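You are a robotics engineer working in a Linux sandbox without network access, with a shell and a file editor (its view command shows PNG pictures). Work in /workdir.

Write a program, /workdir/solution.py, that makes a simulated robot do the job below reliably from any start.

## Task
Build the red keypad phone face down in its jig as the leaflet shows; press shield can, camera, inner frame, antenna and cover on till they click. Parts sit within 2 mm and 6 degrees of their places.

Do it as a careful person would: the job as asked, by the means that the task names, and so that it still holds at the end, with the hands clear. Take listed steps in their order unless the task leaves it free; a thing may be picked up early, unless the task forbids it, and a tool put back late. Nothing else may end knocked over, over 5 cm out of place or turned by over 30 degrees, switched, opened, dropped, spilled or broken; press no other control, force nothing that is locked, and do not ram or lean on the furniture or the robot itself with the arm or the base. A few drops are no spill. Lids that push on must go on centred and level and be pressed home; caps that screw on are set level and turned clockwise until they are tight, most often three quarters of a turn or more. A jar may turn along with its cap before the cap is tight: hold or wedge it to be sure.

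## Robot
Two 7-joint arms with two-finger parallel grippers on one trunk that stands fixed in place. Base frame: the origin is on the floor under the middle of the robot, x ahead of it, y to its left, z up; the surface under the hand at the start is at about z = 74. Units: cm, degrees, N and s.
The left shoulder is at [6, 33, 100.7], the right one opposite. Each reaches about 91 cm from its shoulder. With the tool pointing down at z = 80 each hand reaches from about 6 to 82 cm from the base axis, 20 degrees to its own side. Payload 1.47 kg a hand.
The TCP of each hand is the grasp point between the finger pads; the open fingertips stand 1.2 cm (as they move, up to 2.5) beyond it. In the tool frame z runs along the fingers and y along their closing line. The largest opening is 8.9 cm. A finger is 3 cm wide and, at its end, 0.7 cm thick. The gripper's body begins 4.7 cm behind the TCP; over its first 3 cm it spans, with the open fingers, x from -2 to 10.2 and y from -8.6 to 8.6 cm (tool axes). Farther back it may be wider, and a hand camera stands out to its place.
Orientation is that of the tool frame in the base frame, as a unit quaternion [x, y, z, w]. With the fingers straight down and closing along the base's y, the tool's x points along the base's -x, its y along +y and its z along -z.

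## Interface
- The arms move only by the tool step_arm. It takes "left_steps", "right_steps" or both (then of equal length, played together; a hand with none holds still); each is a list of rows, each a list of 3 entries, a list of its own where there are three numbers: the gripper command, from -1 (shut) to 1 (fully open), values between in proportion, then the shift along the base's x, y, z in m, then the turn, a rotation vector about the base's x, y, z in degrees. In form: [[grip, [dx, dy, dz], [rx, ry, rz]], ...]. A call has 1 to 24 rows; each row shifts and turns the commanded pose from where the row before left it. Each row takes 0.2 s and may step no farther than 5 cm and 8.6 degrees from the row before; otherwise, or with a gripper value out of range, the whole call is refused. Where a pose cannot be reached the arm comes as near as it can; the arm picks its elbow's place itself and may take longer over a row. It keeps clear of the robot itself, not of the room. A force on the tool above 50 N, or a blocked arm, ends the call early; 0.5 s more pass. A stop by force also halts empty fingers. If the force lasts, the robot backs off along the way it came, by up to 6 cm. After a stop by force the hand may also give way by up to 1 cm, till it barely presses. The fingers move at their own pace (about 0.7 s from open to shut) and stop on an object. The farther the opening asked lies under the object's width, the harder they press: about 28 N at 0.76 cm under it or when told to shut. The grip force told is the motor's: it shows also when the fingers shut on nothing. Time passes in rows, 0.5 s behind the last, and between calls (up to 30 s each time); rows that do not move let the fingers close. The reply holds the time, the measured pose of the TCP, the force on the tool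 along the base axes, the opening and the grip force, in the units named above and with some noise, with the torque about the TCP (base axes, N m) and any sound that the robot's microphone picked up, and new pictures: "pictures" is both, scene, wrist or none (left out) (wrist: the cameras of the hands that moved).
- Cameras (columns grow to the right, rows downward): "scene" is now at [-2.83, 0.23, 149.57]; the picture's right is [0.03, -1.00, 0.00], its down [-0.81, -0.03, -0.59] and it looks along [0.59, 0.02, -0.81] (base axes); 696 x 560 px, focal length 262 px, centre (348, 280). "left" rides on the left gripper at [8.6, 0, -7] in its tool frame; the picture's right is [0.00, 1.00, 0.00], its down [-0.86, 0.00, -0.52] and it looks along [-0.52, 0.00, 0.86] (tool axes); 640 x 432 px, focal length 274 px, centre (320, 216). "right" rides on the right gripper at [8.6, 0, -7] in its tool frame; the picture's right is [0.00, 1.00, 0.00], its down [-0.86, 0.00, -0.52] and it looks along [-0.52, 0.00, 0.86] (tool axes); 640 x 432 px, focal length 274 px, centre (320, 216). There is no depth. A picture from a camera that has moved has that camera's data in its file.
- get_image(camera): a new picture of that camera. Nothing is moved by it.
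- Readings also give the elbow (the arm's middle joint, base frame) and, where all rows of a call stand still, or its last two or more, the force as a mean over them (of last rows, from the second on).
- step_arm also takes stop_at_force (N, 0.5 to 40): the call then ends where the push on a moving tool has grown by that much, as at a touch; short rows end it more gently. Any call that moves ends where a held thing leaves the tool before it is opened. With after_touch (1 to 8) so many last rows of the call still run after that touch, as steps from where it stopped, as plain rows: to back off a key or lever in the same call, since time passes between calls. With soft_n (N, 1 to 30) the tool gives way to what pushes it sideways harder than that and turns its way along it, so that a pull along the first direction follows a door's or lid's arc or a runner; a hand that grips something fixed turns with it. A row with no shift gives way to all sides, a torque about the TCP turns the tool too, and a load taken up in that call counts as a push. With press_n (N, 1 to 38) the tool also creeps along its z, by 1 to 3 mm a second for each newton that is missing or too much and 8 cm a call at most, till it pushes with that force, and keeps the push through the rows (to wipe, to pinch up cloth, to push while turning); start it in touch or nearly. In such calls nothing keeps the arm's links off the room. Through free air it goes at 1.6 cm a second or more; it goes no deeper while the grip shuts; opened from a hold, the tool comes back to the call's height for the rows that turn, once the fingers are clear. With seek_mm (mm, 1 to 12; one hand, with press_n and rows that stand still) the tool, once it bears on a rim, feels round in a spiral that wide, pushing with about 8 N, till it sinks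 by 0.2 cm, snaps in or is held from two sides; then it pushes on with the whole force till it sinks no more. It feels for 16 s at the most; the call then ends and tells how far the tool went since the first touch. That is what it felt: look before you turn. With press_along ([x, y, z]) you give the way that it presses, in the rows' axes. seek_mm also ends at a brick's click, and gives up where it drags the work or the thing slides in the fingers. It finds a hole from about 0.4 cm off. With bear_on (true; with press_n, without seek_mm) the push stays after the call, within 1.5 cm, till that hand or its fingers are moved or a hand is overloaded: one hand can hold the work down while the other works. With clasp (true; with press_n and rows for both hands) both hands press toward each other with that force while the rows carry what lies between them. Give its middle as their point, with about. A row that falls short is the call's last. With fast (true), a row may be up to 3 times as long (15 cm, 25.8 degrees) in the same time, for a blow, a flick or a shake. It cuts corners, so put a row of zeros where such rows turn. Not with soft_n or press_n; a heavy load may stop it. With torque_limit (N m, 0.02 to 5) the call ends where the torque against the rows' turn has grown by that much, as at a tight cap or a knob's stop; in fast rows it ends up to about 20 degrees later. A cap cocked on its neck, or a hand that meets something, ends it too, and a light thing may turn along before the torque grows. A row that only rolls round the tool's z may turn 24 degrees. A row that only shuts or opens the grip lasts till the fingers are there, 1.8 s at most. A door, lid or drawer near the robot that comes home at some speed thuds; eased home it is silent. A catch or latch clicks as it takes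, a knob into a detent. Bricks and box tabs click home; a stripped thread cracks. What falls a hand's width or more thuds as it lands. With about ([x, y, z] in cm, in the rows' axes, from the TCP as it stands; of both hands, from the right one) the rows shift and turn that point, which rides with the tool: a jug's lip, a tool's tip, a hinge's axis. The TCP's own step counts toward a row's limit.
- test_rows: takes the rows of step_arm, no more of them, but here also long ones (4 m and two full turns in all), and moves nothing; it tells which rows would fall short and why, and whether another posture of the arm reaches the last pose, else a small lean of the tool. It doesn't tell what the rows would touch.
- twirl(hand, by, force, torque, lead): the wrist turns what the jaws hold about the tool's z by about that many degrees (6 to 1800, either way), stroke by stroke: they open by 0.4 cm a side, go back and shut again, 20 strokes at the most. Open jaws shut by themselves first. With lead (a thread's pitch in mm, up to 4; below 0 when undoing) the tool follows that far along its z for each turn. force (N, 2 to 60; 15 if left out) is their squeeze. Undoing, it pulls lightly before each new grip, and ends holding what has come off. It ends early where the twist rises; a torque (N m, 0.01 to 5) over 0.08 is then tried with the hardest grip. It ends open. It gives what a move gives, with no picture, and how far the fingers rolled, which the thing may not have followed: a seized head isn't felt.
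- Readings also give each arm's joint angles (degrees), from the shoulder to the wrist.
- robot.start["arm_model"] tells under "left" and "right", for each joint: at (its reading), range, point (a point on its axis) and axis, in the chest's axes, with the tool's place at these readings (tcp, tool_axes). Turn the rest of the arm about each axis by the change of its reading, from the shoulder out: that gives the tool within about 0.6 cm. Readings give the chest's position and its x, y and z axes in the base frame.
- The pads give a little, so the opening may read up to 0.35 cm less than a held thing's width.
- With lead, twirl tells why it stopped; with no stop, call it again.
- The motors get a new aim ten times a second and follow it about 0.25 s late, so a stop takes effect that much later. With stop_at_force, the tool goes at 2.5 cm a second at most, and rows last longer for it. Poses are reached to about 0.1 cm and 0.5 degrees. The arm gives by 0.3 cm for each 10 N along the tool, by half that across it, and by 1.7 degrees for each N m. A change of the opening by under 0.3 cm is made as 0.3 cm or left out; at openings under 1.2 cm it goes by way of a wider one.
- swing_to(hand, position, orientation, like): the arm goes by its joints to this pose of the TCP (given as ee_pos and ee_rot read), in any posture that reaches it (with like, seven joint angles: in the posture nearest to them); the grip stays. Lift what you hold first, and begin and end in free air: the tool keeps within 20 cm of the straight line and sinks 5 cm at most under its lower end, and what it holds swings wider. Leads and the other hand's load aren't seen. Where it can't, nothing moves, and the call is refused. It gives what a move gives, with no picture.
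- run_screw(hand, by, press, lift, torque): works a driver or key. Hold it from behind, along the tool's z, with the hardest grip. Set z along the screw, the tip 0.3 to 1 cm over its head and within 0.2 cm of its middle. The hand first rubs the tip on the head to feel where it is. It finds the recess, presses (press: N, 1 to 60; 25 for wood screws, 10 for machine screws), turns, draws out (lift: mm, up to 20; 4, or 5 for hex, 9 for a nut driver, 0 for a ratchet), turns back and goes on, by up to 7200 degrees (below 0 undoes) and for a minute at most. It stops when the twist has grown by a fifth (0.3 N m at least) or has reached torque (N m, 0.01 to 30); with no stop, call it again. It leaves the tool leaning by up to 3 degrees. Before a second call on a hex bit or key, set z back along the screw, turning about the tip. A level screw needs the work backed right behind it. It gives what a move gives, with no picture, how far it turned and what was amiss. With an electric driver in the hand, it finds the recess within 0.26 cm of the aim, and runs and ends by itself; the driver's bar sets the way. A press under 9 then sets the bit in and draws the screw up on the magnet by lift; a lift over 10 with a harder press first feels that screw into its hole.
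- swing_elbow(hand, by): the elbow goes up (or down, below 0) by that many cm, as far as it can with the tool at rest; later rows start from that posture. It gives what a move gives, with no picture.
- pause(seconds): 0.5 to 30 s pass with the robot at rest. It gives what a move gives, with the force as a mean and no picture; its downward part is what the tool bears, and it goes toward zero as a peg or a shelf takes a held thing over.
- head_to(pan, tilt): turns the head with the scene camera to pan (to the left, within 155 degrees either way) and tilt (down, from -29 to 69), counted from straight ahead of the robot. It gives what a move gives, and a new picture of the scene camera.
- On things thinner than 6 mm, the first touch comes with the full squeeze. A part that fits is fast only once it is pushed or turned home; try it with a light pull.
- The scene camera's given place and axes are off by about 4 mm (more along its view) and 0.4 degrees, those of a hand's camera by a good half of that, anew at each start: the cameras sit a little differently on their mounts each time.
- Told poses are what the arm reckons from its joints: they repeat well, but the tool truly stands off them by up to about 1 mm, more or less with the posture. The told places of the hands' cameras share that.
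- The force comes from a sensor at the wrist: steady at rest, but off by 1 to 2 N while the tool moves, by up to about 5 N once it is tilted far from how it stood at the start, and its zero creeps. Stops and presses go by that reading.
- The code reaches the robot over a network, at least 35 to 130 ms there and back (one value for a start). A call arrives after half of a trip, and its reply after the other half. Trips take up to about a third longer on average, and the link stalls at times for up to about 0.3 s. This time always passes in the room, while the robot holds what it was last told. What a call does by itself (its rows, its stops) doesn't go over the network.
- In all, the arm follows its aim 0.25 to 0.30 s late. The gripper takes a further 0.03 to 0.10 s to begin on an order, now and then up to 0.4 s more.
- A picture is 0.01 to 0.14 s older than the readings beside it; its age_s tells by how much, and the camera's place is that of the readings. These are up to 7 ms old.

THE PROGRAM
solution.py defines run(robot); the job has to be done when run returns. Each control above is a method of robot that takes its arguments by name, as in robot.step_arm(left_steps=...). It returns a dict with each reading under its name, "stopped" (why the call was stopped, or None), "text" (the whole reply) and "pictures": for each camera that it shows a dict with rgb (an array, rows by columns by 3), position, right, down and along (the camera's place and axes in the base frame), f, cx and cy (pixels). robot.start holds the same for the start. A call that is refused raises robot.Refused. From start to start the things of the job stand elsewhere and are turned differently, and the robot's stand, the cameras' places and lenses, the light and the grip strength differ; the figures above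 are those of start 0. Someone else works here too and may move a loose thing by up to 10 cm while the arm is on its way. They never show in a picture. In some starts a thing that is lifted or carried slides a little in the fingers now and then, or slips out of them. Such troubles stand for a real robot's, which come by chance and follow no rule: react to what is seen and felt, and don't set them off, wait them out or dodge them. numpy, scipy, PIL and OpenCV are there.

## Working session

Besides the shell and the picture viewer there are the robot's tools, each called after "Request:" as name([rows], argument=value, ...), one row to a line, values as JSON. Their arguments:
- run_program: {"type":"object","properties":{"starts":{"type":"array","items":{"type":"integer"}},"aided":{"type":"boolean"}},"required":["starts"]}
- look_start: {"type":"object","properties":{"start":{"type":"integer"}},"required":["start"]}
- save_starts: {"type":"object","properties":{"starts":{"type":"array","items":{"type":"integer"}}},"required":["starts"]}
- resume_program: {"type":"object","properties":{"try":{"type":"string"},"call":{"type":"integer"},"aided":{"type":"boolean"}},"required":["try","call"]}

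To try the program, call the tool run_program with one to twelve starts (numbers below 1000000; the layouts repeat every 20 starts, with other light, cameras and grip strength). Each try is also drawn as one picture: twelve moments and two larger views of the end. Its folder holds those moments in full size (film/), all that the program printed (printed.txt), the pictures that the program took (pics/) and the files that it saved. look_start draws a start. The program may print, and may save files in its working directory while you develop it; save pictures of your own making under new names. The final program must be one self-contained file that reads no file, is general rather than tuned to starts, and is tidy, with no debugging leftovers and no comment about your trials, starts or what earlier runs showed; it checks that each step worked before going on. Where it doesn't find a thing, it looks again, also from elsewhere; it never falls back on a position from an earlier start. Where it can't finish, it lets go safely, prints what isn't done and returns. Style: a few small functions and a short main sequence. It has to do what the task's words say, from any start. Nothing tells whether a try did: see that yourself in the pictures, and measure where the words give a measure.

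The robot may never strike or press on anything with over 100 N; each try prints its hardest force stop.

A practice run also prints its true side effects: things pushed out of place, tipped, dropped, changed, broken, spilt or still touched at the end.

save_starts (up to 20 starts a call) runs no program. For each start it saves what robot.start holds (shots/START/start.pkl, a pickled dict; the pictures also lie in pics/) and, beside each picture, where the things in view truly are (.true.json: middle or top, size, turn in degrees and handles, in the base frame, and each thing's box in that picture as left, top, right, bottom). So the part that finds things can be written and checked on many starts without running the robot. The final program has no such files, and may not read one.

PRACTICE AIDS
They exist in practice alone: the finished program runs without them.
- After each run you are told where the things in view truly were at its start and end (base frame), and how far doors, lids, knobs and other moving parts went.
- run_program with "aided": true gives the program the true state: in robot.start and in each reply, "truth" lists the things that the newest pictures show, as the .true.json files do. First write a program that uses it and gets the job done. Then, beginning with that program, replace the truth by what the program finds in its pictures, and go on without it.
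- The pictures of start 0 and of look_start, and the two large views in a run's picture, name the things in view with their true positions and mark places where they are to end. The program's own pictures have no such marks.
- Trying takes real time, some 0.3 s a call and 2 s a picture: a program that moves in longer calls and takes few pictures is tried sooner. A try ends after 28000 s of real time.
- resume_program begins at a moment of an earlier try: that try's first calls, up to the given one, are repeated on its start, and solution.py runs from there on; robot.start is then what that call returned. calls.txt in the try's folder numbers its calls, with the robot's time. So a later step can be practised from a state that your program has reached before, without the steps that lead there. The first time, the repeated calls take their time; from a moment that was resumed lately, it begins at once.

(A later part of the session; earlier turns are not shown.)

View /workdir/v/a.png

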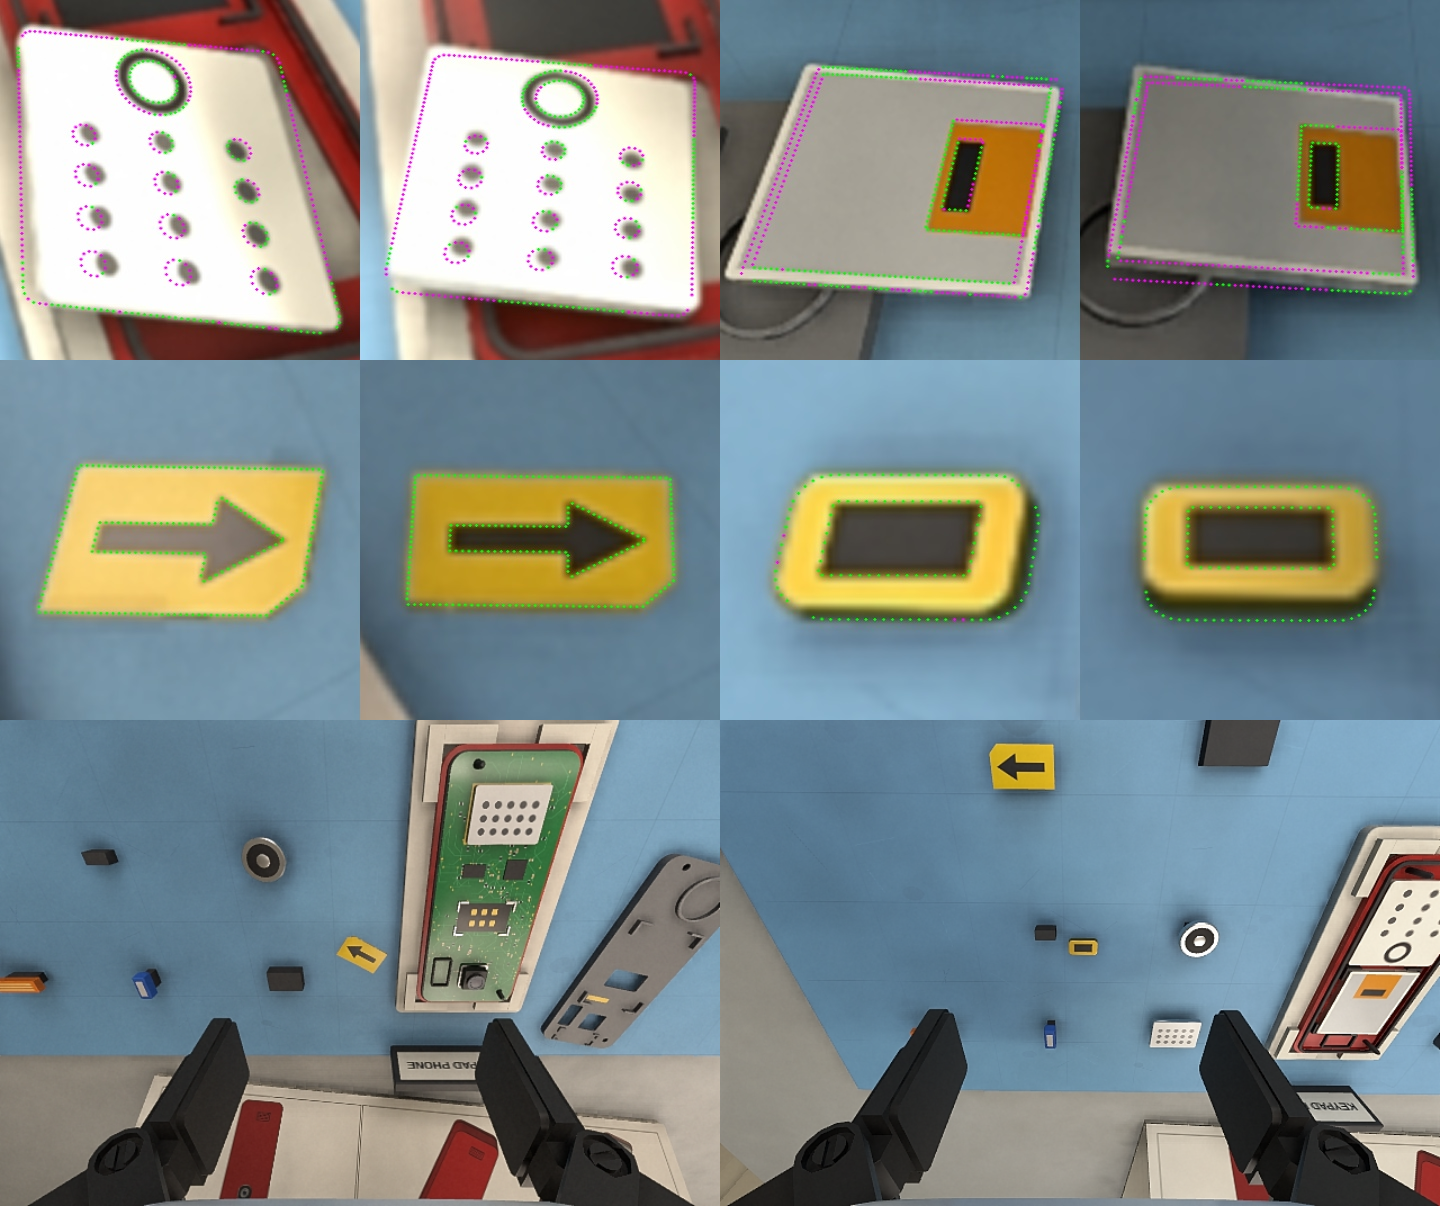

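```bash
cd /workdir && wc -l src/*.py && cat src/a_shapes.py src/b_models.py
```

```text
   87 src/a_shapes.py
   53 src/b_models.py
  179 src/c_vision.py
  128 src/c_wfind.py
  161 src/d_hand.py
  118 src/e_bench.py
  228 src/f_steps.py
   70 src/g_main.py
 1024 total
"""Builds the red keypad phone in its jig.

Every part is described by its outline and print. Template matching finds a part, and fitting the
description's edges to pictures of a hand camera measures it. Lengths are in cm, angles in degrees.
A part's own frame has x towards the phone's earpiece end, y to the left and z = 0 in its top face.
"""
import copy
from collections import namedtuple

import cv2
import numpy as np
from numpy.lib.stride_tricks import sliding_window_view
from scipy.spatial.transform import Rotation

TABLE, MAT_TOP = 74.0, 74.6

# ---------------------------------------------------------------- what the parts look like

MAT, WHITE, BLACK = (100, 145, 185), (220, 215, 200), (35, 35, 35)
RED, GREEN, BLUE = (175, 40, 38), (35, 105, 55), (50, 85, 170)
GOLD, YELLOW, ORANGE = (205, 170, 70), (235, 195, 45), (220, 120, 40)
GREY, SILVER, CREAM = (100, 100, 100), (180, 180, 180), (240, 200, 120)


def box(x, y, long, wide, radius=0.0):
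    """The corners of a rounded rectangle, counter-clockwise."""
    arc = np.linspace(0, np.pi / 2, 7 if radius else 1)
    corners = []
    for k, sign in enumerate(((1, 1), (-1, 1), (-1, -1), (1, -1))):
        middle = np.array([x, y]) + np.array(sign) * (np.array([long, wide]) / 2 - radius)
        corners.append(middle + radius * np.c_[np.cos(arc + k * np.pi / 2), np.sin(arc + k * np.pi / 2)])
    return np.vstack(corners)


def disc(x, y, diameter):
    return box(x, y, diameter, diameter, diameter / 2)


def patch(polygon, colour, z=0.0, depth=0.0):
    """A flat print (no depth), a solid that reaches down from z, or a pit (depth below zero)."""
    return np.array(polygon, float), colour, z, depth


class Shape:
    """Patches, the first being the body, and points along their edges.
    Turned by symmetry degrees it is the same again; 0 means round."""

    def __init__(self, *patches, symmetry=360):
        self.patches, self.symmetry = patches, symmetry
        self.size = np.ptp(patches[0][0], axis=0)
        self.low = np.r_[-self.size / 2, patches[0][2] - patches[0][3]]
        self.high = np.r_[self.size / 2, max(z for _, _, z, _ in patches)]
        self.crest = max(z for polygon, _, z, _ in patches if (polygon.min(0) * polygon.max(0) < 0).all())
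        spacing = np.clip(self.size.max() / 50, 0.06, 0.14)
        rows = []
        for index, (polygon, colour, z, depth) in enumerate(patches):
            points, normals = along_edges(polygon, spacing)
            tone = np.zeros((len(points), 3))
            if not depth:
                tone = self.colour_at(points + 0.03 * normals) - self.colour_at(points - 0.03 * normals)
            ones = np.ones(len(points))
            rows.append(np.c_[points, z * ones, normals * (-1 if depth < 0 else 1), abs(depth) * ones, tone, index * ones])
        rows = np.vstack(rows)
        rows = rows[(rows[:, 5] > 0) | rows[:, 6:9].any(axis=1)]
        self.points, self.normals = rows[:, :3], np.c_[rows[:, 3:5], np.zeros(len(rows))]
        self.depths, self.index = rows[:, 5], rows[:, 9]
        self.tones = rows[:, 6:9] / np.maximum(np.linalg.norm(rows[:, 6:9], axis=1, keepdims=True), 1)

    def colour_at(self, points):
        colours = np.tile(np.array(MAT, float), (len(points), 1))
        for polygon, colour, _, _ in self.patches:
            inside = [cv2.pointPolygonTest(polygon.astype('f4'), tuple(p), False) > 0 for p in points]
            colours[inside] = colour
        return colours


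def along_edges(polygon, spacing):
    """Evenly spaced points on a polygon and their outward normals."""
    sides = np.roll(polygon, -1, axis=0) - polygon
    lengths = np.linalg.norm(sides, axis=1)
    ends = np.cumsum(lengths)
    count = max(8, 4 * round(ends[-1] / spacing / 4))
    at = (np.arange(count) + 0.5) * ends[-1] / count
    side = np.searchsorted(ends, at)
    tangents = sides[side] / lengths[side, None]
    return polygon[side] + tangents * (at - ends[side] + lengths[side])[:, None], tangents[:, ::-1] * (1, -1)



PIN_HOLES = ((5.3, 1.8), (-5.6, -1.5))
SHAPES = {
    'shell': Shape(patch(box(0, 0, 12.58, 5.58, 0.95), RED, 0.21, 0.39),
                   patch(box(0, 0, 12.19, 5.19, 0.75), RED, 0.365, 0.15),
                   patch(box(2.1, 0, 4.2, 3.4), BLACK),
                   patch(box(-2.9, 0, 4.2, 4.0, 0.35), WHITE, -0.05, -0.13),
                   patch(box(5.22, 0, 1.23, 1.93, 0.2), BLACK, 0.18, 0.17),
                   patch(box(5.22, 0, 0.98, 1.68, 0.1), RED, 0.18, -0.17)),
    'keymat': Shape(patch(box(0, 0, 4.58, 4.48, 0.2), WHITE, 0, 0.3),
                    patch(disc(1.49, 0, 1.26), BLACK), patch(disc(1.49, 0, 0.81), WHITE),
                    *[patch(disc(0.37 - 0.69 * i, 1.25 * j, 0.365), GREY) for i in range(4) for j in (-1, 0, 1)]),
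    'screen': Shape(patch(box(0, 0, 4.6, 3.8, 0.1), WHITE, -0.02, 0.3),
                    patch(box(0, 0, 4.3, 3.5), SILVER),
                    patch(box(-1.325, 0, 1.64, 1.97), ORANGE), patch(box(-0.905, 0, 0.44, 1.26), BLACK)),
    'earpiece': Shape(patch(box(0, 0, 0.89, 1.59, 0.25), GOLD, -0.025, 0.335), patch(box(0, 0, 0.5, 1.0), BLACK),
                      symmetry=180),
    'main board': Shape(patch(box(0, 0, 12.0, 5.0, 0.65), GREEN, 0, 0.08),
                        patch(box(0.8, 0, 1.5, 2.5), BLACK),
                        *[patch(box(0.8 + i, 0.5 * j, 0.32, 0.26), GOLD) for i in (-0.3, 0.3) for j in (-1, 0, 1)],
                        patch(box(-1.55, 0.95, 0.9, 0.9), BLACK, 0.09, 0.09),
                        patch(box(-1.5, -0.9, 0.6, 1.0), BLACK, 0.09, 0.09),
                        patch(box(3.9, -1.7, 1.78, 0.99, 0.15), BLACK, 0.22, 0.21),
                        patch(box(-3.8, 0, 2.3, 3.1), GOLD),
                        patch(box(-3.85, 0.55, 1.1, 1.1), BLACK, 0.09, 0.09),
                        patch(box(-3.85, -0.65, 0.9, 0.7), BLACK, 0.09, 0.09)),
    'shield can': Shape(patch(box(0, 0, 2.2, 3.0, 0.1), SILVER, 0, 0.3),
                        *[patch(disc(0.1 + 0.5 * i, 0.5 * j, 0.28), GREY) for i in (-1, 0, 1) for j in range(-2, 3)]),
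    'camera': Shape(patch(box(0, 0, 1.185, 1.185, 0.05), BLACK, 0, 0.57), patch(disc(0, 0, 0.9), BLACK, 0.28, 0.27),
                    symmetry=90),
    'sim card': Shape(patch([(0.75, 1.25), (-0.75, 1.25), (-0.75, -0.95), (-0.45, -1.25), (0.75, -1.25)],
                            YELLOW, 0, 0.02),
                      patch([(0, -1.0), (0.45, -0.25), (0.15, -0.25), (0.15, 0.88), (-0.15, 0.88),
                             (-0.15, -0.25), (-0.45, -0.25)], BLACK)),
    'motor': Shape(patch(box(0, 0, 1.5, 0.7, 0.12), BLUE, -0.08, 0.52), patch(box(0, 0, 1.0, 0.36), WHITE),
                   symmetry=180),
    'inner frame': Shape(patch(box(0, 0, 12.1, 5.1, 0.7), GREY, 0, 0.47),
                         patch(box(4.1, 0, 1.3, 1.3, 0.1), MAT, 0, -0.01),
                         patch(box(3.9, -1.7, 1.65, 0.86, 0.1), MAT, 0, -0.01),
                         patch(box(0.8, 0, 1.2, 2.2, 0.1), MAT, 0, -0.01),
                         patch(box(2.35, -0.8, 0.3, 1.4), GOLD),
                         *[patch(disc(x, y, 0.34), BLACK) for x, y in PIN_HOLES]),
    'antenna': Shape(patch(box(0, 0, 0.8, 2.58, 0.05), ORANGE, -0.02, 0.41),
                     *[patch(box(x, 0, 0.1, 2.2), CREAM) for x in (-0.19, 0, 0.19)], symmetry=180),
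    'loudspeaker': Shape(patch(disc(0, 0, 1.92), SILVER, 0, 0.45),
                         patch(disc(0, 0, 1.5), BLACK), patch(disc(0, 0, 0.6), SILVER), symmetry=0),
    'battery': Shape(patch(box(0, 0, 5.18, 3.58, 0.2), WHITE, -0.02, 0.46),
                     patch(box(1.985, 0, 1.0, 3.4), ORANGE),
                     *[patch(box(2.063, y, 0.55, 0.28), CREAM) for y in (-0.34, -0.75, -1.16)]),
    'cover': Shape(patch(box(0, 0, 12.58, 5.58, 0.95), RED, -0.04, 1.48),
                   patch(box(4.1, 0, 1.6, 1.6, 0.7), BLACK)),
}
```

```bash
cd /workdir && cat src/c_vision.py src/c_wfind.py src/d_hand.py
```

```text
# ---------------------------------------------------------------- poses and pictures


def pose(position=(0, 0, 0), turn=(0, 0, 0)):
    """A 4 x 4 pose from a position and a rotation vector."""
    matrix = np.eye(4)
    matrix[:3, :3] = Rotation.from_rotvec(np.array(turn, float), degrees=True).as_matrix()
    matrix[:3, 3] = position
    return matrix


def flat(position, yaw=0.0):
    return pose(position, (0, 0, yaw))


def raised(place, by):
    return pose((0, 0, by)) @ place


def at_least(place, height):
    return raised(place, max(0, height - place[2, 3]))


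def apart(one, other):
    return np.linalg.norm((one - other)[:2, 3])


def apply(matrix, points):
    return points @ matrix[:3, :3].T + matrix[:3, 3]


def turn_of(matrix):
    return Rotation.from_matrix(matrix[:3, :3]).as_rotvec(degrees=True)


def yaw_of(matrix):
    return np.degrees(np.arctan2(matrix[1, 0], matrix[0, 0]))


def tilt_of(matrix):
    return np.degrees(np.arccos(np.clip(matrix[2, 2], -1, 1)))


inv = np.linalg.inv


class View:
    """A picture, its camera's pose, and boxes (pose, low corner, high corner) that block the sight."""

    def __init__(self, picture, mount=np.eye(4), blinds=(), hand=None):
        self.rgb = cv2.GaussianBlur(picture['rgb'].astype('f4'), (0, 0), 0.6)
        self.told = pose(picture['position'])
        self.told[:3, :3] = Rotation.from_matrix(np.c_[picture['right'], picture['down'], picture['along']]).as_matrix()
        self.camera = self.told @ mount
        self.focal, self.centre = picture['f'], np.array([picture['cx'], picture['cy']]) - 0.5
        self.blinds, self.hand = list(blinds), hand

    def behind(self, things):
        """The same view, with these shapes at their places blocking the sight as well."""
        view = copy.copy(self)
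        view.blinds = self.blinds + [(place, shape.low - 0.1, shape.high + 0.1) for shape, place in things]
        return view

    def from_hand(self):
        """The same view in the frame of the hand that took it."""
        view, back = copy.copy(self), inv(self.hand)
        view.camera, view.blinds = back @ self.camera, [(back @ place, *box) for place, *box in self.blinds]
        return view

    def project(self, points, camera=None):
        local = apply(inv(self.camera if camera is None else camera), points)
        return self.focal * local[..., :2] / np.maximum(local[..., 2:], 1e-3) + self.centre

    def sees(self, points):
        pixels = self.project(points)
        seen = ((pixels > 3) & (pixels < np.array(self.rgb.shape[1::-1]) - 4)).all(axis=-1)
        for frame, low, high in self.blinds:
            eye = apply(inv(frame), self.camera[:3, 3])
            ray = apply(inv(frame), points) - eye + 1e-9
            one, other = (np.moveaxis((corner - eye) / ray, -1, 0).copy() for corner in (low, high))
            enters, leaves = np.minimum(one, other).max(axis=0), np.maximum(one, other).min(axis=0)
            seen &= (enters > leaves) | (enters > 1) | (leaves < 0)
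        return seen

    def sample(self, pixels, blur=0):
        pixels = pixels.astype('f4')
        rgb = cv2.GaussianBlur(self.rgb, (0, 0), blur) if blur else self.rgb
        return cv2.remap(rgb, pixels[..., 0], pixels[..., 1], cv2.INTER_LINEAR, borderMode=cv2.BORDER_REPLICATE)


def visible_edges(shape, place, view):
    """The edge points that a view shows: in the part's frame, as pixels, their normals there, their numbers."""
    eye = apply(inv(place), view.camera[:3, 3])
    points = shape.points.copy()
    wall_shows = ((eye - points) * shape.normals).sum(axis=1) > 0
    points[:, 2] -= shape.depths * wall_shows
    numbers = np.flatnonzero(view.sees(apply(place, points)))
    points = points[numbers]
    pixels = view.project(apply(place, points))
    tangents = view.project(apply(place, points + 0.01 * np.cross((0, 0, 1), shape.normals[numbers]))) - pixels
    normals = tangents[:, ::-1] * (-1, 1) / np.linalg.norm(tangents, axis=1, keepdims=True)
    return points, pixels, normals, numbers


def edge_strength(view, pixels, normals, tones):
    """How fast the colour changes along the normals: in the print's sense, or in any for an outline."""
    change = view.sample(pixels + 0.7 * normals[:, None]) - view.sample(pixels - 0.7 * normals[:, None])
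    printed = tones.any(axis=1)[:, None]
    return np.where(printed, np.einsum('ijk,ik->ij', change, tones), np.linalg.norm(change, axis=2))


def best_shift(shape, place, view, span):
    """The shift in pixels, up to span, that lays the part's edges best on those of the picture."""
    _, pixels, normals, numbers = visible_edges(shape, place, view)
    if len(pixels) < 10 or not span:
        return np.zeros(2)
    shifts = np.mgrid[-span:span + 1, -span:span + 1].reshape(2, -1).T
    strength = edge_strength(view, pixels[:, None] + shifts, normals, shape.tones[numbers])
    return shifts[np.tanh(np.maximum(strength, 0) / 40).sum(axis=0).argmax()]


def match_edges(shape, place, view, reach, span=0):
    """Pairs edge points with the nearest strong edges of the picture, up to reach pixels off."""
    points, pixels, normals, numbers = visible_edges(shape, place, view)
    if not len(points):
        return points, pixels, normals, np.zeros(0), numbers
    pixels = pixels + best_shift(shape, place, view, span)
    offsets = np.arange(-reach - 0.5, reach + 0.6, 0.5)
    strength = edge_strength(view, pixels[:, None] + offsets[:, None] * normals[:, None], normals, shape.tones[numbers])
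    before, here, after = strength[:, :-2], strength[:, 1:-1], strength[:, 2:]
    peaks = np.where((here > before) & (here >= after), here * np.exp(-(offsets[1:-1] / reach) ** 2), 0)
    best = np.arange(len(points)), peaks.argmax(axis=1)
    bend = np.minimum(before[best] - 2 * here[best] + after[best], -1e-6)
    shift = offsets[1:-1][best[1]] + 0.25 * np.clip((before[best] - after[best]) / bend, -1, 1)
    weights = np.clip((here[best] - 6) / 24, 0, 1) * (peaks[best] > 0)
    return points, pixels + shift[:, None] * normals, normals, weights, numbers


def fit(shape, guess, views, spread, mount_spread=(0,) * 6, span=0):
    """Fits a pose to the views. spread tells how far it may lie from the guess (3 shifts, 3 turns, in
    the part's axes), mount_spread how far the camera may sit from where the views have it.
    Returns the pose, the share of edge points that agree with it, and the change to the camera."""
    spread = np.r_[spread, mount_spread, [0.008] * 3 * len(views)]
    free = np.flatnonzero(spread)

    def unpack(values):
        full = np.zeros(len(spread))
        full[free] = values * spread[free]
        mount = pose(full[6:9], full[9:12])
        cameras = [pose(shake) @ camera @ mount for shake, camera in zip(full[12:].reshape(-1, 3), told)]
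        return guess @ pose(full[:3], full[3:6]), cameras, mount

    def misses(values):
        place, cameras, _ = unpack(values)
        return np.concatenate([((view.project(apply(place, points), camera) - targets) * normals).sum(axis=1)
                               for view, camera, (points, targets, normals, _, _) in zip(views, cameras, matches)])

    told = [view.camera for view in views]
    values = np.zeros(len(free))
    for reach, span in ((3, span), (3, 0), (2, 0), (1.5, 0), (1.5, 0)):
        place, cameras, _ = unpack(values)
        for view, camera in zip(views, cameras):
            view.camera = camera
        matches = [match_edges(shape, place, view, reach, span) for view in views]
        strengths = np.concatenate([match[3] for match in matches])
        miss = misses(values)
        slopes = np.array([misses(values + step) - miss for step in 1e-3 * np.eye(len(free))]).T / 1e-3
        step = np.zeros(len(free))
        for width in (4 * span + 0.25 * reach,) + (0.25 * reach,) * 4:
            weights = strengths / (1 + ((miss + slopes @ step) / width) ** 2) / 0.6 ** 2
            step = -np.linalg.solve(slopes.T * weights @ slopes + np.eye(len(free)), slopes.T * weights @ miss + values)
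        values = values + step
    for view, camera in zip(views, told):
        view.camera = camera
    agree = (strengths > 0.1) & (np.abs(misses(values)) < 0.7)
    place, _, mount = unpack(values)
    return place, agree.sum() / max(len(agree), 20), mount



# ---------------------------------------------------------------- finding things in a picture


def top_view(view, level, scale, spread=1.3):
    """The level plane below a camera as seen from above: its colours, what of it is seen, and its points."""
    eye = view.camera[:3, 3]
    height = eye[2] - level
    steps = np.arange(-spread * height, spread * height, 1 / scale)
    points = np.stack(np.meshgrid(eye[0] + steps, eye[1] + steps, [level]), axis=-1)[:, :, 0]
    left, top, wide, high = cv2.boundingRect(view.sees(points[::4, ::4]).astype('u1'))
    points = points[4 * top:4 * (top + high) + 1, 4 * left:4 * (left + wide) + 1]
    return view.sample(view.project(points), blur=0.3 * view.focal / height / scale), view.sees(points), points


def blueness(image):
    return (image[..., 2] - image[..., 0]) / (image.mean(axis=-1) + 20)


def find_mat(view):
    """The middle of the largest blue area on the table, or None."""
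    image, seen, points = top_view(view, TABLE, 1, 1.6)
    blue = seen & (blueness(image) > 0.19)
    outlines = cv2.findContours(cv2.morphologyEx(blue.astype('u1'), cv2.MORPH_OPEN, np.ones((3, 3))),
                                cv2.RETR_EXTERNAL, cv2.CHAIN_APPROX_NONE)[0]
    outline = max(outlines, key=cv2.contourArea, default=None)
    if outline is None or cv2.contourArea(outline) < 800:
        return None
    column, row = cv2.minAreaRect(outline)[0]
    return points[round(row), round(column)]


def layers_of(image):
    """Per pixel: the colour (brightness counts for less than hue), its square, and the direction of an edge."""
    colour = (image - 0.5 * image.mean(axis=2, keepdims=True)) / 100
    dx, dy = (cv2.Sobel(image, -1, *order, scale=1 / 8) for order in ((1, 0), (0, 1)))
    xx, yy, xy = ((one * other).sum(axis=2, keepdims=True) for one, other in ((dx, dx), (dy, dy), (dx, dy)))
    return np.dstack([colour, (colour ** 2).sum(axis=2), np.dstack([xx - yy, 2 * xy]) / (xx + yy + 64)])


def template(shape, yaw, scale):
    """Weights for the layers and a constant, which add up to 1 for a perfect likeness of the part."""
    half = int(np.linalg.norm(shape.size) / 2 * scale) + 7
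    image = np.full((8 * half + 4, 8 * half + 4, 4), (*MAT, 0), 'u1')
    for polygon, colour, _, _ in shape.patches:
        corners = (polygon @ flat((0, 0, 0), yaw)[:2, :2].T * scale + half) * 4 + 1.5
        cv2.fillPoly(image, [np.round(corners).astype('i4')], (*colour, 255))
    image = cv2.resize(image, None, fx=0.25, fy=0.25, interpolation=cv2.INTER_AREA)
    image = cv2.GaussianBlur(image.astype('f4'), (0, 0), 0.7)
    layers, body = layers_of(image[..., :3].copy()), image[..., 3] ** 2
    margin = (cv2.dilate(body, np.ones((11, 11))) > 1000) & (cv2.dilate(body, np.ones((3, 3))) < 1000)
    area = (body / body.sum() + 0.15 * margin / margin.sum()).astype('f4')[..., None]
    edges = layers[..., 4:] / (layers[..., 4:] ** 2).sum()
    return np.dstack([2 * layers[..., :3] * area, -area, edges]), -(layers[..., 3:4] * area).sum()


def best_matches(layers, seen, yaws, weights, constants):
    """The most promising pixels, found with the mean templates of a few sectors, and their scores by yaw."""
    layers = np.pad(layers, [(weights.shape[1] // 2,) * 2] * 2 + [(0, 0)], 'edge')
    sectors = yaws % 180 // 45
    means = [weights[sectors == sector].mean(axis=0) for sector in set(sectors)]
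    rough = np.max([sum(cv2.matchTemplate(layers[..., k:k + 3], mean[..., k:k + 3], cv2.TM_CCORR) for k in (0, 3))
                    for mean in means], axis=0)
    spots = np.unravel_index(np.argsort(np.where(seen, -rough, np.inf), axis=None)[:800], seen.shape)
    windows = sliding_window_view(layers, weights.shape[1:])[spots]
    return spots, windows.reshape(len(windows), -1) @ weights.reshape(len(yaws), -1).T + constants


def sightings(shape, views, level):
    """Level poses of what looks like the part with its top near that level, the best first."""
    scale = np.clip(18 / shape.size.max(), 3, 7)
    yaws = np.arange(0, shape.symmetry or 1, 5 if shape.size.max() > 8 else 10)
    weights, constants = map(np.array, zip(*(template(shape, yaw, scale) for yaw in yaws)))
    found = []
    for view in views:
        image, seen, points = top_view(view, level, scale)
        blue = blueness(image)
        mat = np.median(image[seen & (blue >= np.percentile(blue[seen], 90) - 0.12)], axis=0)
        layers = layers_of(np.where(seen[..., None], image / (mat + 1), 1) * np.array(MAT, 'f4'))
        spots, scores = best_matches(layers, seen, yaws, weights, constants)
        rays = points[spots] - view.camera[:3, 3]
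        slant = (rays[:, :2] ** 2).sum(axis=1) / rays[:, 2] ** 2
        found += zip(scores.max(axis=1) - 0.05 * slant, points[spots], yaws[scores.argmax(axis=1)])
    distinct = []
    for score, point, yaw in sorted(found, key=lambda sighting: -sighting[0]):
        if score > 0.25 and all(np.linalg.norm(point - other[:3, 3]) > 2 for other in distinct):
            distinct.append(flat(point, yaw))
    return distinct


def solids_of(shape):
    return [np.vstack([np.insert(polygon, 2, level, axis=1) for level in (z, z - depth)])
            for polygon, _, z, depth in shape.patches]


def silhouette(shape, place, eye, middle, scale, half):
    """A part's outline as it falls on the level plane through middle, seen from the eye."""
    image = np.zeros((2 * half + 1, 2 * half + 1), 'f4')
    for corners in solids_of(shape):
        rays = apply(place, corners) - eye
        points = (eye + rays * (middle[2] - eye[2]) / rays[:, 2:] - middle)[:, :2] * scale + half
        cv2.fillConvexPoly(image, cv2.convexHull(np.round(16 * points).astype('i4')), 1, shift=4)
    return image


def resting_poses(shape, middle, levels):
    """The ways in which the camera may lie: upright, on its side, on its lens's rim or on its lens."""
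    corners = np.vstack(solids_of(shape))
    for tilt, period in ((0, 90), (90, 360), (117, 360), (178, 90)):
        for yaw in range(0, period, 10):
            place = flat(middle, yaw) @ pose(turn=(0, tilt, 0)) @ pose((0, 0, 0.2))
            yield from (raised(place, level - apply(place, corners)[:, 2].min()) for level in levels)


def fit_block(shape, rough, views, on_mat, scale=20, half=30, span=24):
    """The resting pose whose outline best covers what is not blue (on the mat) or dark, and how well, up to 1."""
    middle, steps = np.r_[rough[:2, 3], MAT_TOP + 0.3], np.arange(-half - span, half + span + 1) / scale
    points = middle + np.stack(np.meshgrid(steps, steps, [0]), axis=-1)[:, :, 0]
    images = [view.sample(view.project(points)) @ np.array((-1, 0, 1) if on_mat else (1, 1, 1), 'f4') for view in views]
    masks = [np.clip((0.63 - image / np.median(image)) / 0.15, -1, 1) for image in images]
    results = []
    for place in resting_poses(shape, middle, [MAT_TOP] if on_mat else [TABLE, TABLE + 0.3, MAT_TOP]):
        outlines = [silhouette(shape, place, view.camera[:3, 3], middle, scale, half) for view in views]
        _, score, _, at = cv2.minMaxLoc(sum(cv2.matchTemplate(*pair, cv2.TM_CCORR) for pair in zip(masks, outlines)))
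        results.append((score, pose((*(np.array(at) - span) / scale, 0)) @ place, score / np.sum(outlines)))
    log('   lies', [(int(r[0]), round(tilt_of(r[1])), int(np.degrees(np.arctan2(r[1][1, 2], r[1][0, 2])))) for r in sorted(results, key=lambda r: -r[0])[:6]])  #dev
    return max(results, key=lambda result: result[0])[1:]


# ---------------------------------------------------------------- a hand

WIDEST, REACH = 8.9, 70
FINGERTIPS = np.array([1.5, 0.7])    # half the size of the shut fingers' end
FLIP = pose(turn=(0, 180, 0))
POSTURE = [30, -10, -10, 112, -3, 78, -120]


class Trouble(Exception):
    """Something did not go as planned."""


def finger_length(gap):
    """How far the fingertips stand beyond the TCP."""
    return np.interp(gap, (0, 2, 3, 4, 5, 5.6, 7, 8.9), (2.46, 2.55, 2.52, 2.45, 2.33, 2.24, 1.92, 1.25))


class Hand:
    """An arm. Its place is the TCP's pose, with z up the fingers and x away from the camera."""

    def __init__(self, robot, side):
        self.robot, self.side = robot, side
        self.sign = 1 if side == 'left' else -1
        self.mount, self.opening, self.held_width = np.eye(4), WIDEST, 0
        self.phone = None
        self.read(robot.start)

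    def read(self, reply):
        turn = Rotation.from_quat(reply[self.side + '_ee_rot']).as_rotvec(degrees=True)
        self.place = pose(reply[self.side + '_ee_pos'], turn) @ FLIP
        self.gap = reply[self.side + '_finger_gap']
        if self.gap < self.held_width - 0.3:
            self.held_width = 0
            raise Trouble('it slipped out of the fingers')
        return reply

    def stretch(self, place):
        """How far a place lies from the shoulder, seen from above."""
        return np.hypot(place[0, 3] - 6, place[1, 3] - 33 * self.sign)

    def strain(self, place):
        """How far the wrist has to turn for a place: very much, where it would meet its stop."""
        yaw = self.sign * self.terms(place)[3]
        inward = np.degrees(np.arctan2(33 - self.sign * place[1, 3], place[0, 3] - 6))
        return abs(yaw) + 1000 * (yaw < min(-inward - 10, -15))

    def terms(self, place):
        """Position, yaw within the wrist's range, and lean."""
        yaw = self.sign * ((self.sign * yaw_of(place) + 70) % 360 - 70)
        return np.r_[place[:3, 3], yaw, turn_of(flat((0, 0, 0), -yaw) @ place)]

    def rows(self, targets, stride):
        """Rows that lead from the present place through the targets."""
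        rows, before = [], self.place
        for target in targets:
            one, other = self.terms(before), self.terms(target)
            count = 1 + int(max(np.linalg.norm((other - one)[:3]) / stride, np.linalg.norm((other - one)[3:]) / 8))
            for terms in np.linspace(one, other, count + 1)[1:]:
                place = flat(terms[:3], terms[3]) @ pose(turn=terms[4:])
                rows.append([2 * self.opening / WIDEST - 1, list((place - before)[:3, 3] / 100),
                             list(turn_of(place @ inv(before)))])
                before = place
        return rows

    def move(self, *targets, stride=4.0, rest=1, **options):
        rows = self.rows(list(targets) + [targets[-1]] * rest, stride)
        for first in range(0, len(rows), 24):
            reply = self.read(self.robot.step_arm(**{self.side + '_steps': rows[first:first + 24]}, **options))
            if reply['stopped']:
                if 'stop_at_force' not in options: log('   STOPPED', reply['stopped'])  #dev
                break
        return reply

    def swing(self, target):
        """Goes by the joints, which brings the arm into its usual posture."""
        self.move(at_least(self.place, TABLE + 18))
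        quaternion = Rotation.from_matrix((target @ FLIP)[:3, :3]).as_quat()
        self.read(self.robot.swing_to(hand=self.side, position=list(target[:3, 3]), orientation=list(quaternion),
                                      like=POSTURE))

    def park(self):
        self.swing(flat((42, 48 * self.sign, TABLE + 26), 60 * self.sign))

    def travel(self, target):
        """Goes up, across and down to the target."""
        level = max(TABLE + 6.8, target[2, 3])
        self.move(at_least(self.place, level), at_least(target, level), target)
        if not self.is_at(target):
            log('   SHORT', fmt(inv(target) @ self.place))  #dev
            self.swing(at_least(target, TABLE + 18))
            self.move(target)
        if not self.is_at(target):
            raise Trouble('the hand could not get there')

    def is_at(self, target):
        miss = inv(target) @ self.place
        return np.linalg.norm(miss[:3, 3]) < 0.6 and np.linalg.norm(turn_of(miss)) < 3

    def settle(self, target, within=0.02, tries=10):
        """Lands on the target again and again, until it is hit that closely."""
        self.move(target)
        for attempt in range(tries):
            if np.abs((target - self.place)[:3, 3] / (1, 1, 2)).max() <= within * (1 + attempt / tries):
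                break
            self.move(raised(target, 0.3), target)

    def lower(self, target):
        """Goes slowly down to the target, and tells whether it touched something on the way."""
        return bool(self.move(target, stride=0.2, stop_at_force=2.5)['stopped'])

    def feel(self, by=1.8):
        """Goes down till it bears lightly on something, and tells how high the fingertips are then."""
        if not self.lower(raised(self.place, -by)):
            raise Trouble('nothing was felt under the fingers')
        self.move(self.place, rest=3, press_n=4)
        return self.tip_height()

    def press(self, force):
        """Pushes down while it gives way sideways, and tells what was heard."""
        text = self.move(self.place, rest=7, press_n=force, soft_n=1)['text']
        return ' '.join(line for line in text.splitlines() if line.startswith('heard'))

    def tip_height(self):
        return self.place[2, 3] - finger_length(self.gap)

    def grip(self, opening):
        self.opening, self.held_width = np.clip(opening, 0, WIDEST), 0
        return self.move(self.place)

    def let_go(self, slack=0.6):
        """Sets down what it still holds, and rises."""
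        if self.held_width:
            self.held_width = 0
            self.lower(raised(self.place, -7))
        self.grip(self.gap + slack)
        self.move(raised(self.place, 1.5), stride=0.7)

    def look(self):
        """A view from the hand's camera, in which the fingers block the sight."""
        picture = self.move(self.place, rest=0, pictures='wrist')['pictures'][self.side]
        tip, half = finger_length(self.gap), self.gap / 2
        blinds = [(self.place, np.array([-3, -9, 4.5]), np.array([3, 9, 20]))]
        for side in (self.place, self.place @ flat((0, 0, 0), 180)):
            blinds += [(side, np.array([-1.6, half - 0.1, -tip - 0.1]), np.array([1.6, half + 0.9, 3])),
                       (side, np.array([-1.6, half, 1.5 - tip]), np.array([1.6, half + 1.6, 6])),
                       (side, np.array([-1.8, half - 1, 4 - tip]), np.array([1.8, 9, 6]))]
        return View(picture, self.mount, blinds, self.place)

    def stereo(self, above, farthest):
        """Views from beside a place, where x stays under farthest, and from the place itself."""
        sides = [above @ pose((x, y * self.sign, 0)) for x in (4.5, 0, -4) for y in (5, -5)]
        side = min(sides, key=lambda place: max(0, self.stretch(place) - REACH, place[0, 3] - farthest))
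        views = []
        if not self.held_width:
            self.opening = WIDEST
        for place in (side, above):
            self.travel(place)
            views.append(self.look())
        return views
```

```bash
cd /workdir && cat src/e_bench.py
```

```text
# ---------------------------------------------------------------- the leaflet

# A part's top goes to seat in the frame of its base. The jaws take it turned by turn, off its middle by offset,
# and with their tips depth under its top.
Step = namedtuple('Step', 'name base seat turn offset depth clicks')
STEPS = [Step('keymat', 'shell', (-2.9, 0, 0.27), 0, (0, 0), 0.45, False),
         Step('screen', 'shell', (2.1, 0, 0.32), 90, (0, 0), 0.45, False),
         Step('earpiece', 'shell', (5.22, 0, 0.39), 0, (0, 0), 0.42, False),
         Step('main board', 'shell', (0, 0, 0.52), 0, (0, 0), 0.48, False),
         Step('shield can', 'main board', (-3.8, 0, 0.3), 0, (0, 0), 0.42, True),
         Step('camera', 'main board', (4.1, 0, 0.59), 0, (0, 0), 0.44, True),
         Step('sim card', 'main board', (0.8, 0, 0.07), 0, (0, 0), 0.45, False),
         Step('motor', 'main board', (3.9, -1.7, 0.61), 90, (0, -0.6), 0.45, False),
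         Step('inner frame', 'main board', (0, 0, 0.49), 0, (0, 0), 0.42, True),
         Step('antenna', 'inner frame', (5.36, -0.36, 0.46), 0, (0, 0), 0.45, True),
         Step('loudspeaker', 'inner frame', (-4.4, 0.4, 0.45), 0, (0, 0), 0.42, False),
         Step('battery', 'inner frame', (-0.02, 0, 0.52), 0, (0, 0), 0.42, False),
         Step('cover', 'inner frame', (0, 0, 0.69), 0, (0, 0), 0.8, True)]


# ---------------------------------------------------------------- the work place

MAT_MIDDLE, MAT_SIZE, FREE_SPOT = np.array([-4, 0]), np.array([32, 68]), (-13, 0, 0)    # in the phone's frame
SURVEYS = ([(-10, 19), (5, 19), (-10, -19), (5, -19)],
           [(-14, 5), (-3, 31), (9, 10), (-14, -5), (-3, -31), (9, -10)])


class Bench:
    """The two hands, the mat, where the parts lay at first, and where those in the phone now sit."""

    def __init__(self, robot, hands):
        self.hands, self.active = hands, None
        self.mat = look_for_mat(robot)
        self.first_places, self.seats = {}, {'shell': np.eye(4)}
        self.first_views = self.survey(SURVEYS[0])
        for name in sorted(SHAPES, key=lambda name: name == 'camera'):
            for place in self.candidates(name, self.first_views)[:1]:
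                self.first_places[name] = place

    def use(self, hand):
        """Gets the other hand out of the way."""
        if self.active not in (None, hand):
            self.active.park()
        self.active = hand
        return hand

    def hand_for(self, *places):
        return self.use(min(self.hands, key=lambda hand: max(hand.stretch(place) for place in places)))

    def seat_of(self, step):
        return self.active.phone @ self.seats[step.base] @ flat(step.seat)

    def survey(self, spots):
        views = []
        for x, y in spots:
            hand = self.use(self.hands[y < 0])
            hand.opening = WIDEST
            hand.travel(flat((min(self.mat[0] + x, 62), self.mat[1] + y, TABLE + 19)))
            views.append(hand.look())
        return views

    def candidates(self, name, views):
        """Where the views may show the part, leaving out other parts and their black stands."""
        def taken(place):
            return any((np.abs(inv(other) @ place)[:2, 3] < SHAPES[other_name].size / 2 + 0.3).all()
                       for other_name, other in self.first_places.items()
                       if other_name != name and (other_name not in self.seats or name == 'camera'))

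        return [place for place in sightings(SHAPES[name], views, TABLE + 1.0 - SHAPES[name].low[2])
                if not taken(place)]

    def guesses(self, name, views):
        """Places to look at for a part: from these views, then from new ones, then from elsewhere."""
        yield from self.candidates(name, views)[:2]
        for spots in SURVEYS:
            yield from self.candidates(name, self.survey(spots))[:2]

    def stereo(self, above):
        return self.active.stereo(above, farthest=self.mat[0] + 14)


def look_for_mat(robot):
    for pan, tilt in ((0, 50), (0, 38), (25, 50), (-25, 50)):
        middle = find_mat(View(robot.head_to(pan=pan, tilt=tilt)['pictures']['scene']))
        if middle is not None:
            return middle
    raise Trouble('the mat was not found')


def calibrate(bench, hand, shell):
    """Measures the empty shell with this hand, and with it how the camera sits on the hand."""
    shape, views = SHAPES['shell'], []
    bench.use(hand)
    for x, y, yaw in ((0, 4, 0), (0, -4, 0), (4, 0, 0), (3, 3, 90), (-3, 3, 90)):
        hand.travel(flat(shell[:3, 3] + (x, y * hand.sign, 5.5), yaw * hand.sign))
        views.append(hand.look())
    shell = fit(shape, shell, views, (0.5, 0.5, 0.3, 0, 0, 3), (0.2, 0.2, 0.2, 0.3, 0.3, 0.3), span=16)[0]
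    hand.opening = 4.6
    hand.travel(raised(shell, 4.2))
    shell[2, 3] = hand.feel(2.5) - shape.high[2]
    hand.move(raised(hand.place, 2))
    for span in (14, 6, 3, 0):
        shell, share, change = fit(shape, shell, views, (0.5, 0.5, 0, 0, 0, 3), (0.2,) * 3 + (0.3,) * 3, span)
        hand.mount = hand.mount @ change
        for view in views:
            view.camera = view.told @ hand.mount
        log('cal', hand.side, fmt(shell), '%.2f' % share, fmt(hand.mount))  #dev
    hand.phone, hand.opening = shell, WIDEST
    return share > 0.7


def find_phone(bench):
    for shell in bench.guesses('shell', bench.first_views):
        if all(calibrate(bench, hand, shell) for hand in bench.hands[::-1]):
            return
    raise Trouble('the shell was not found')
```

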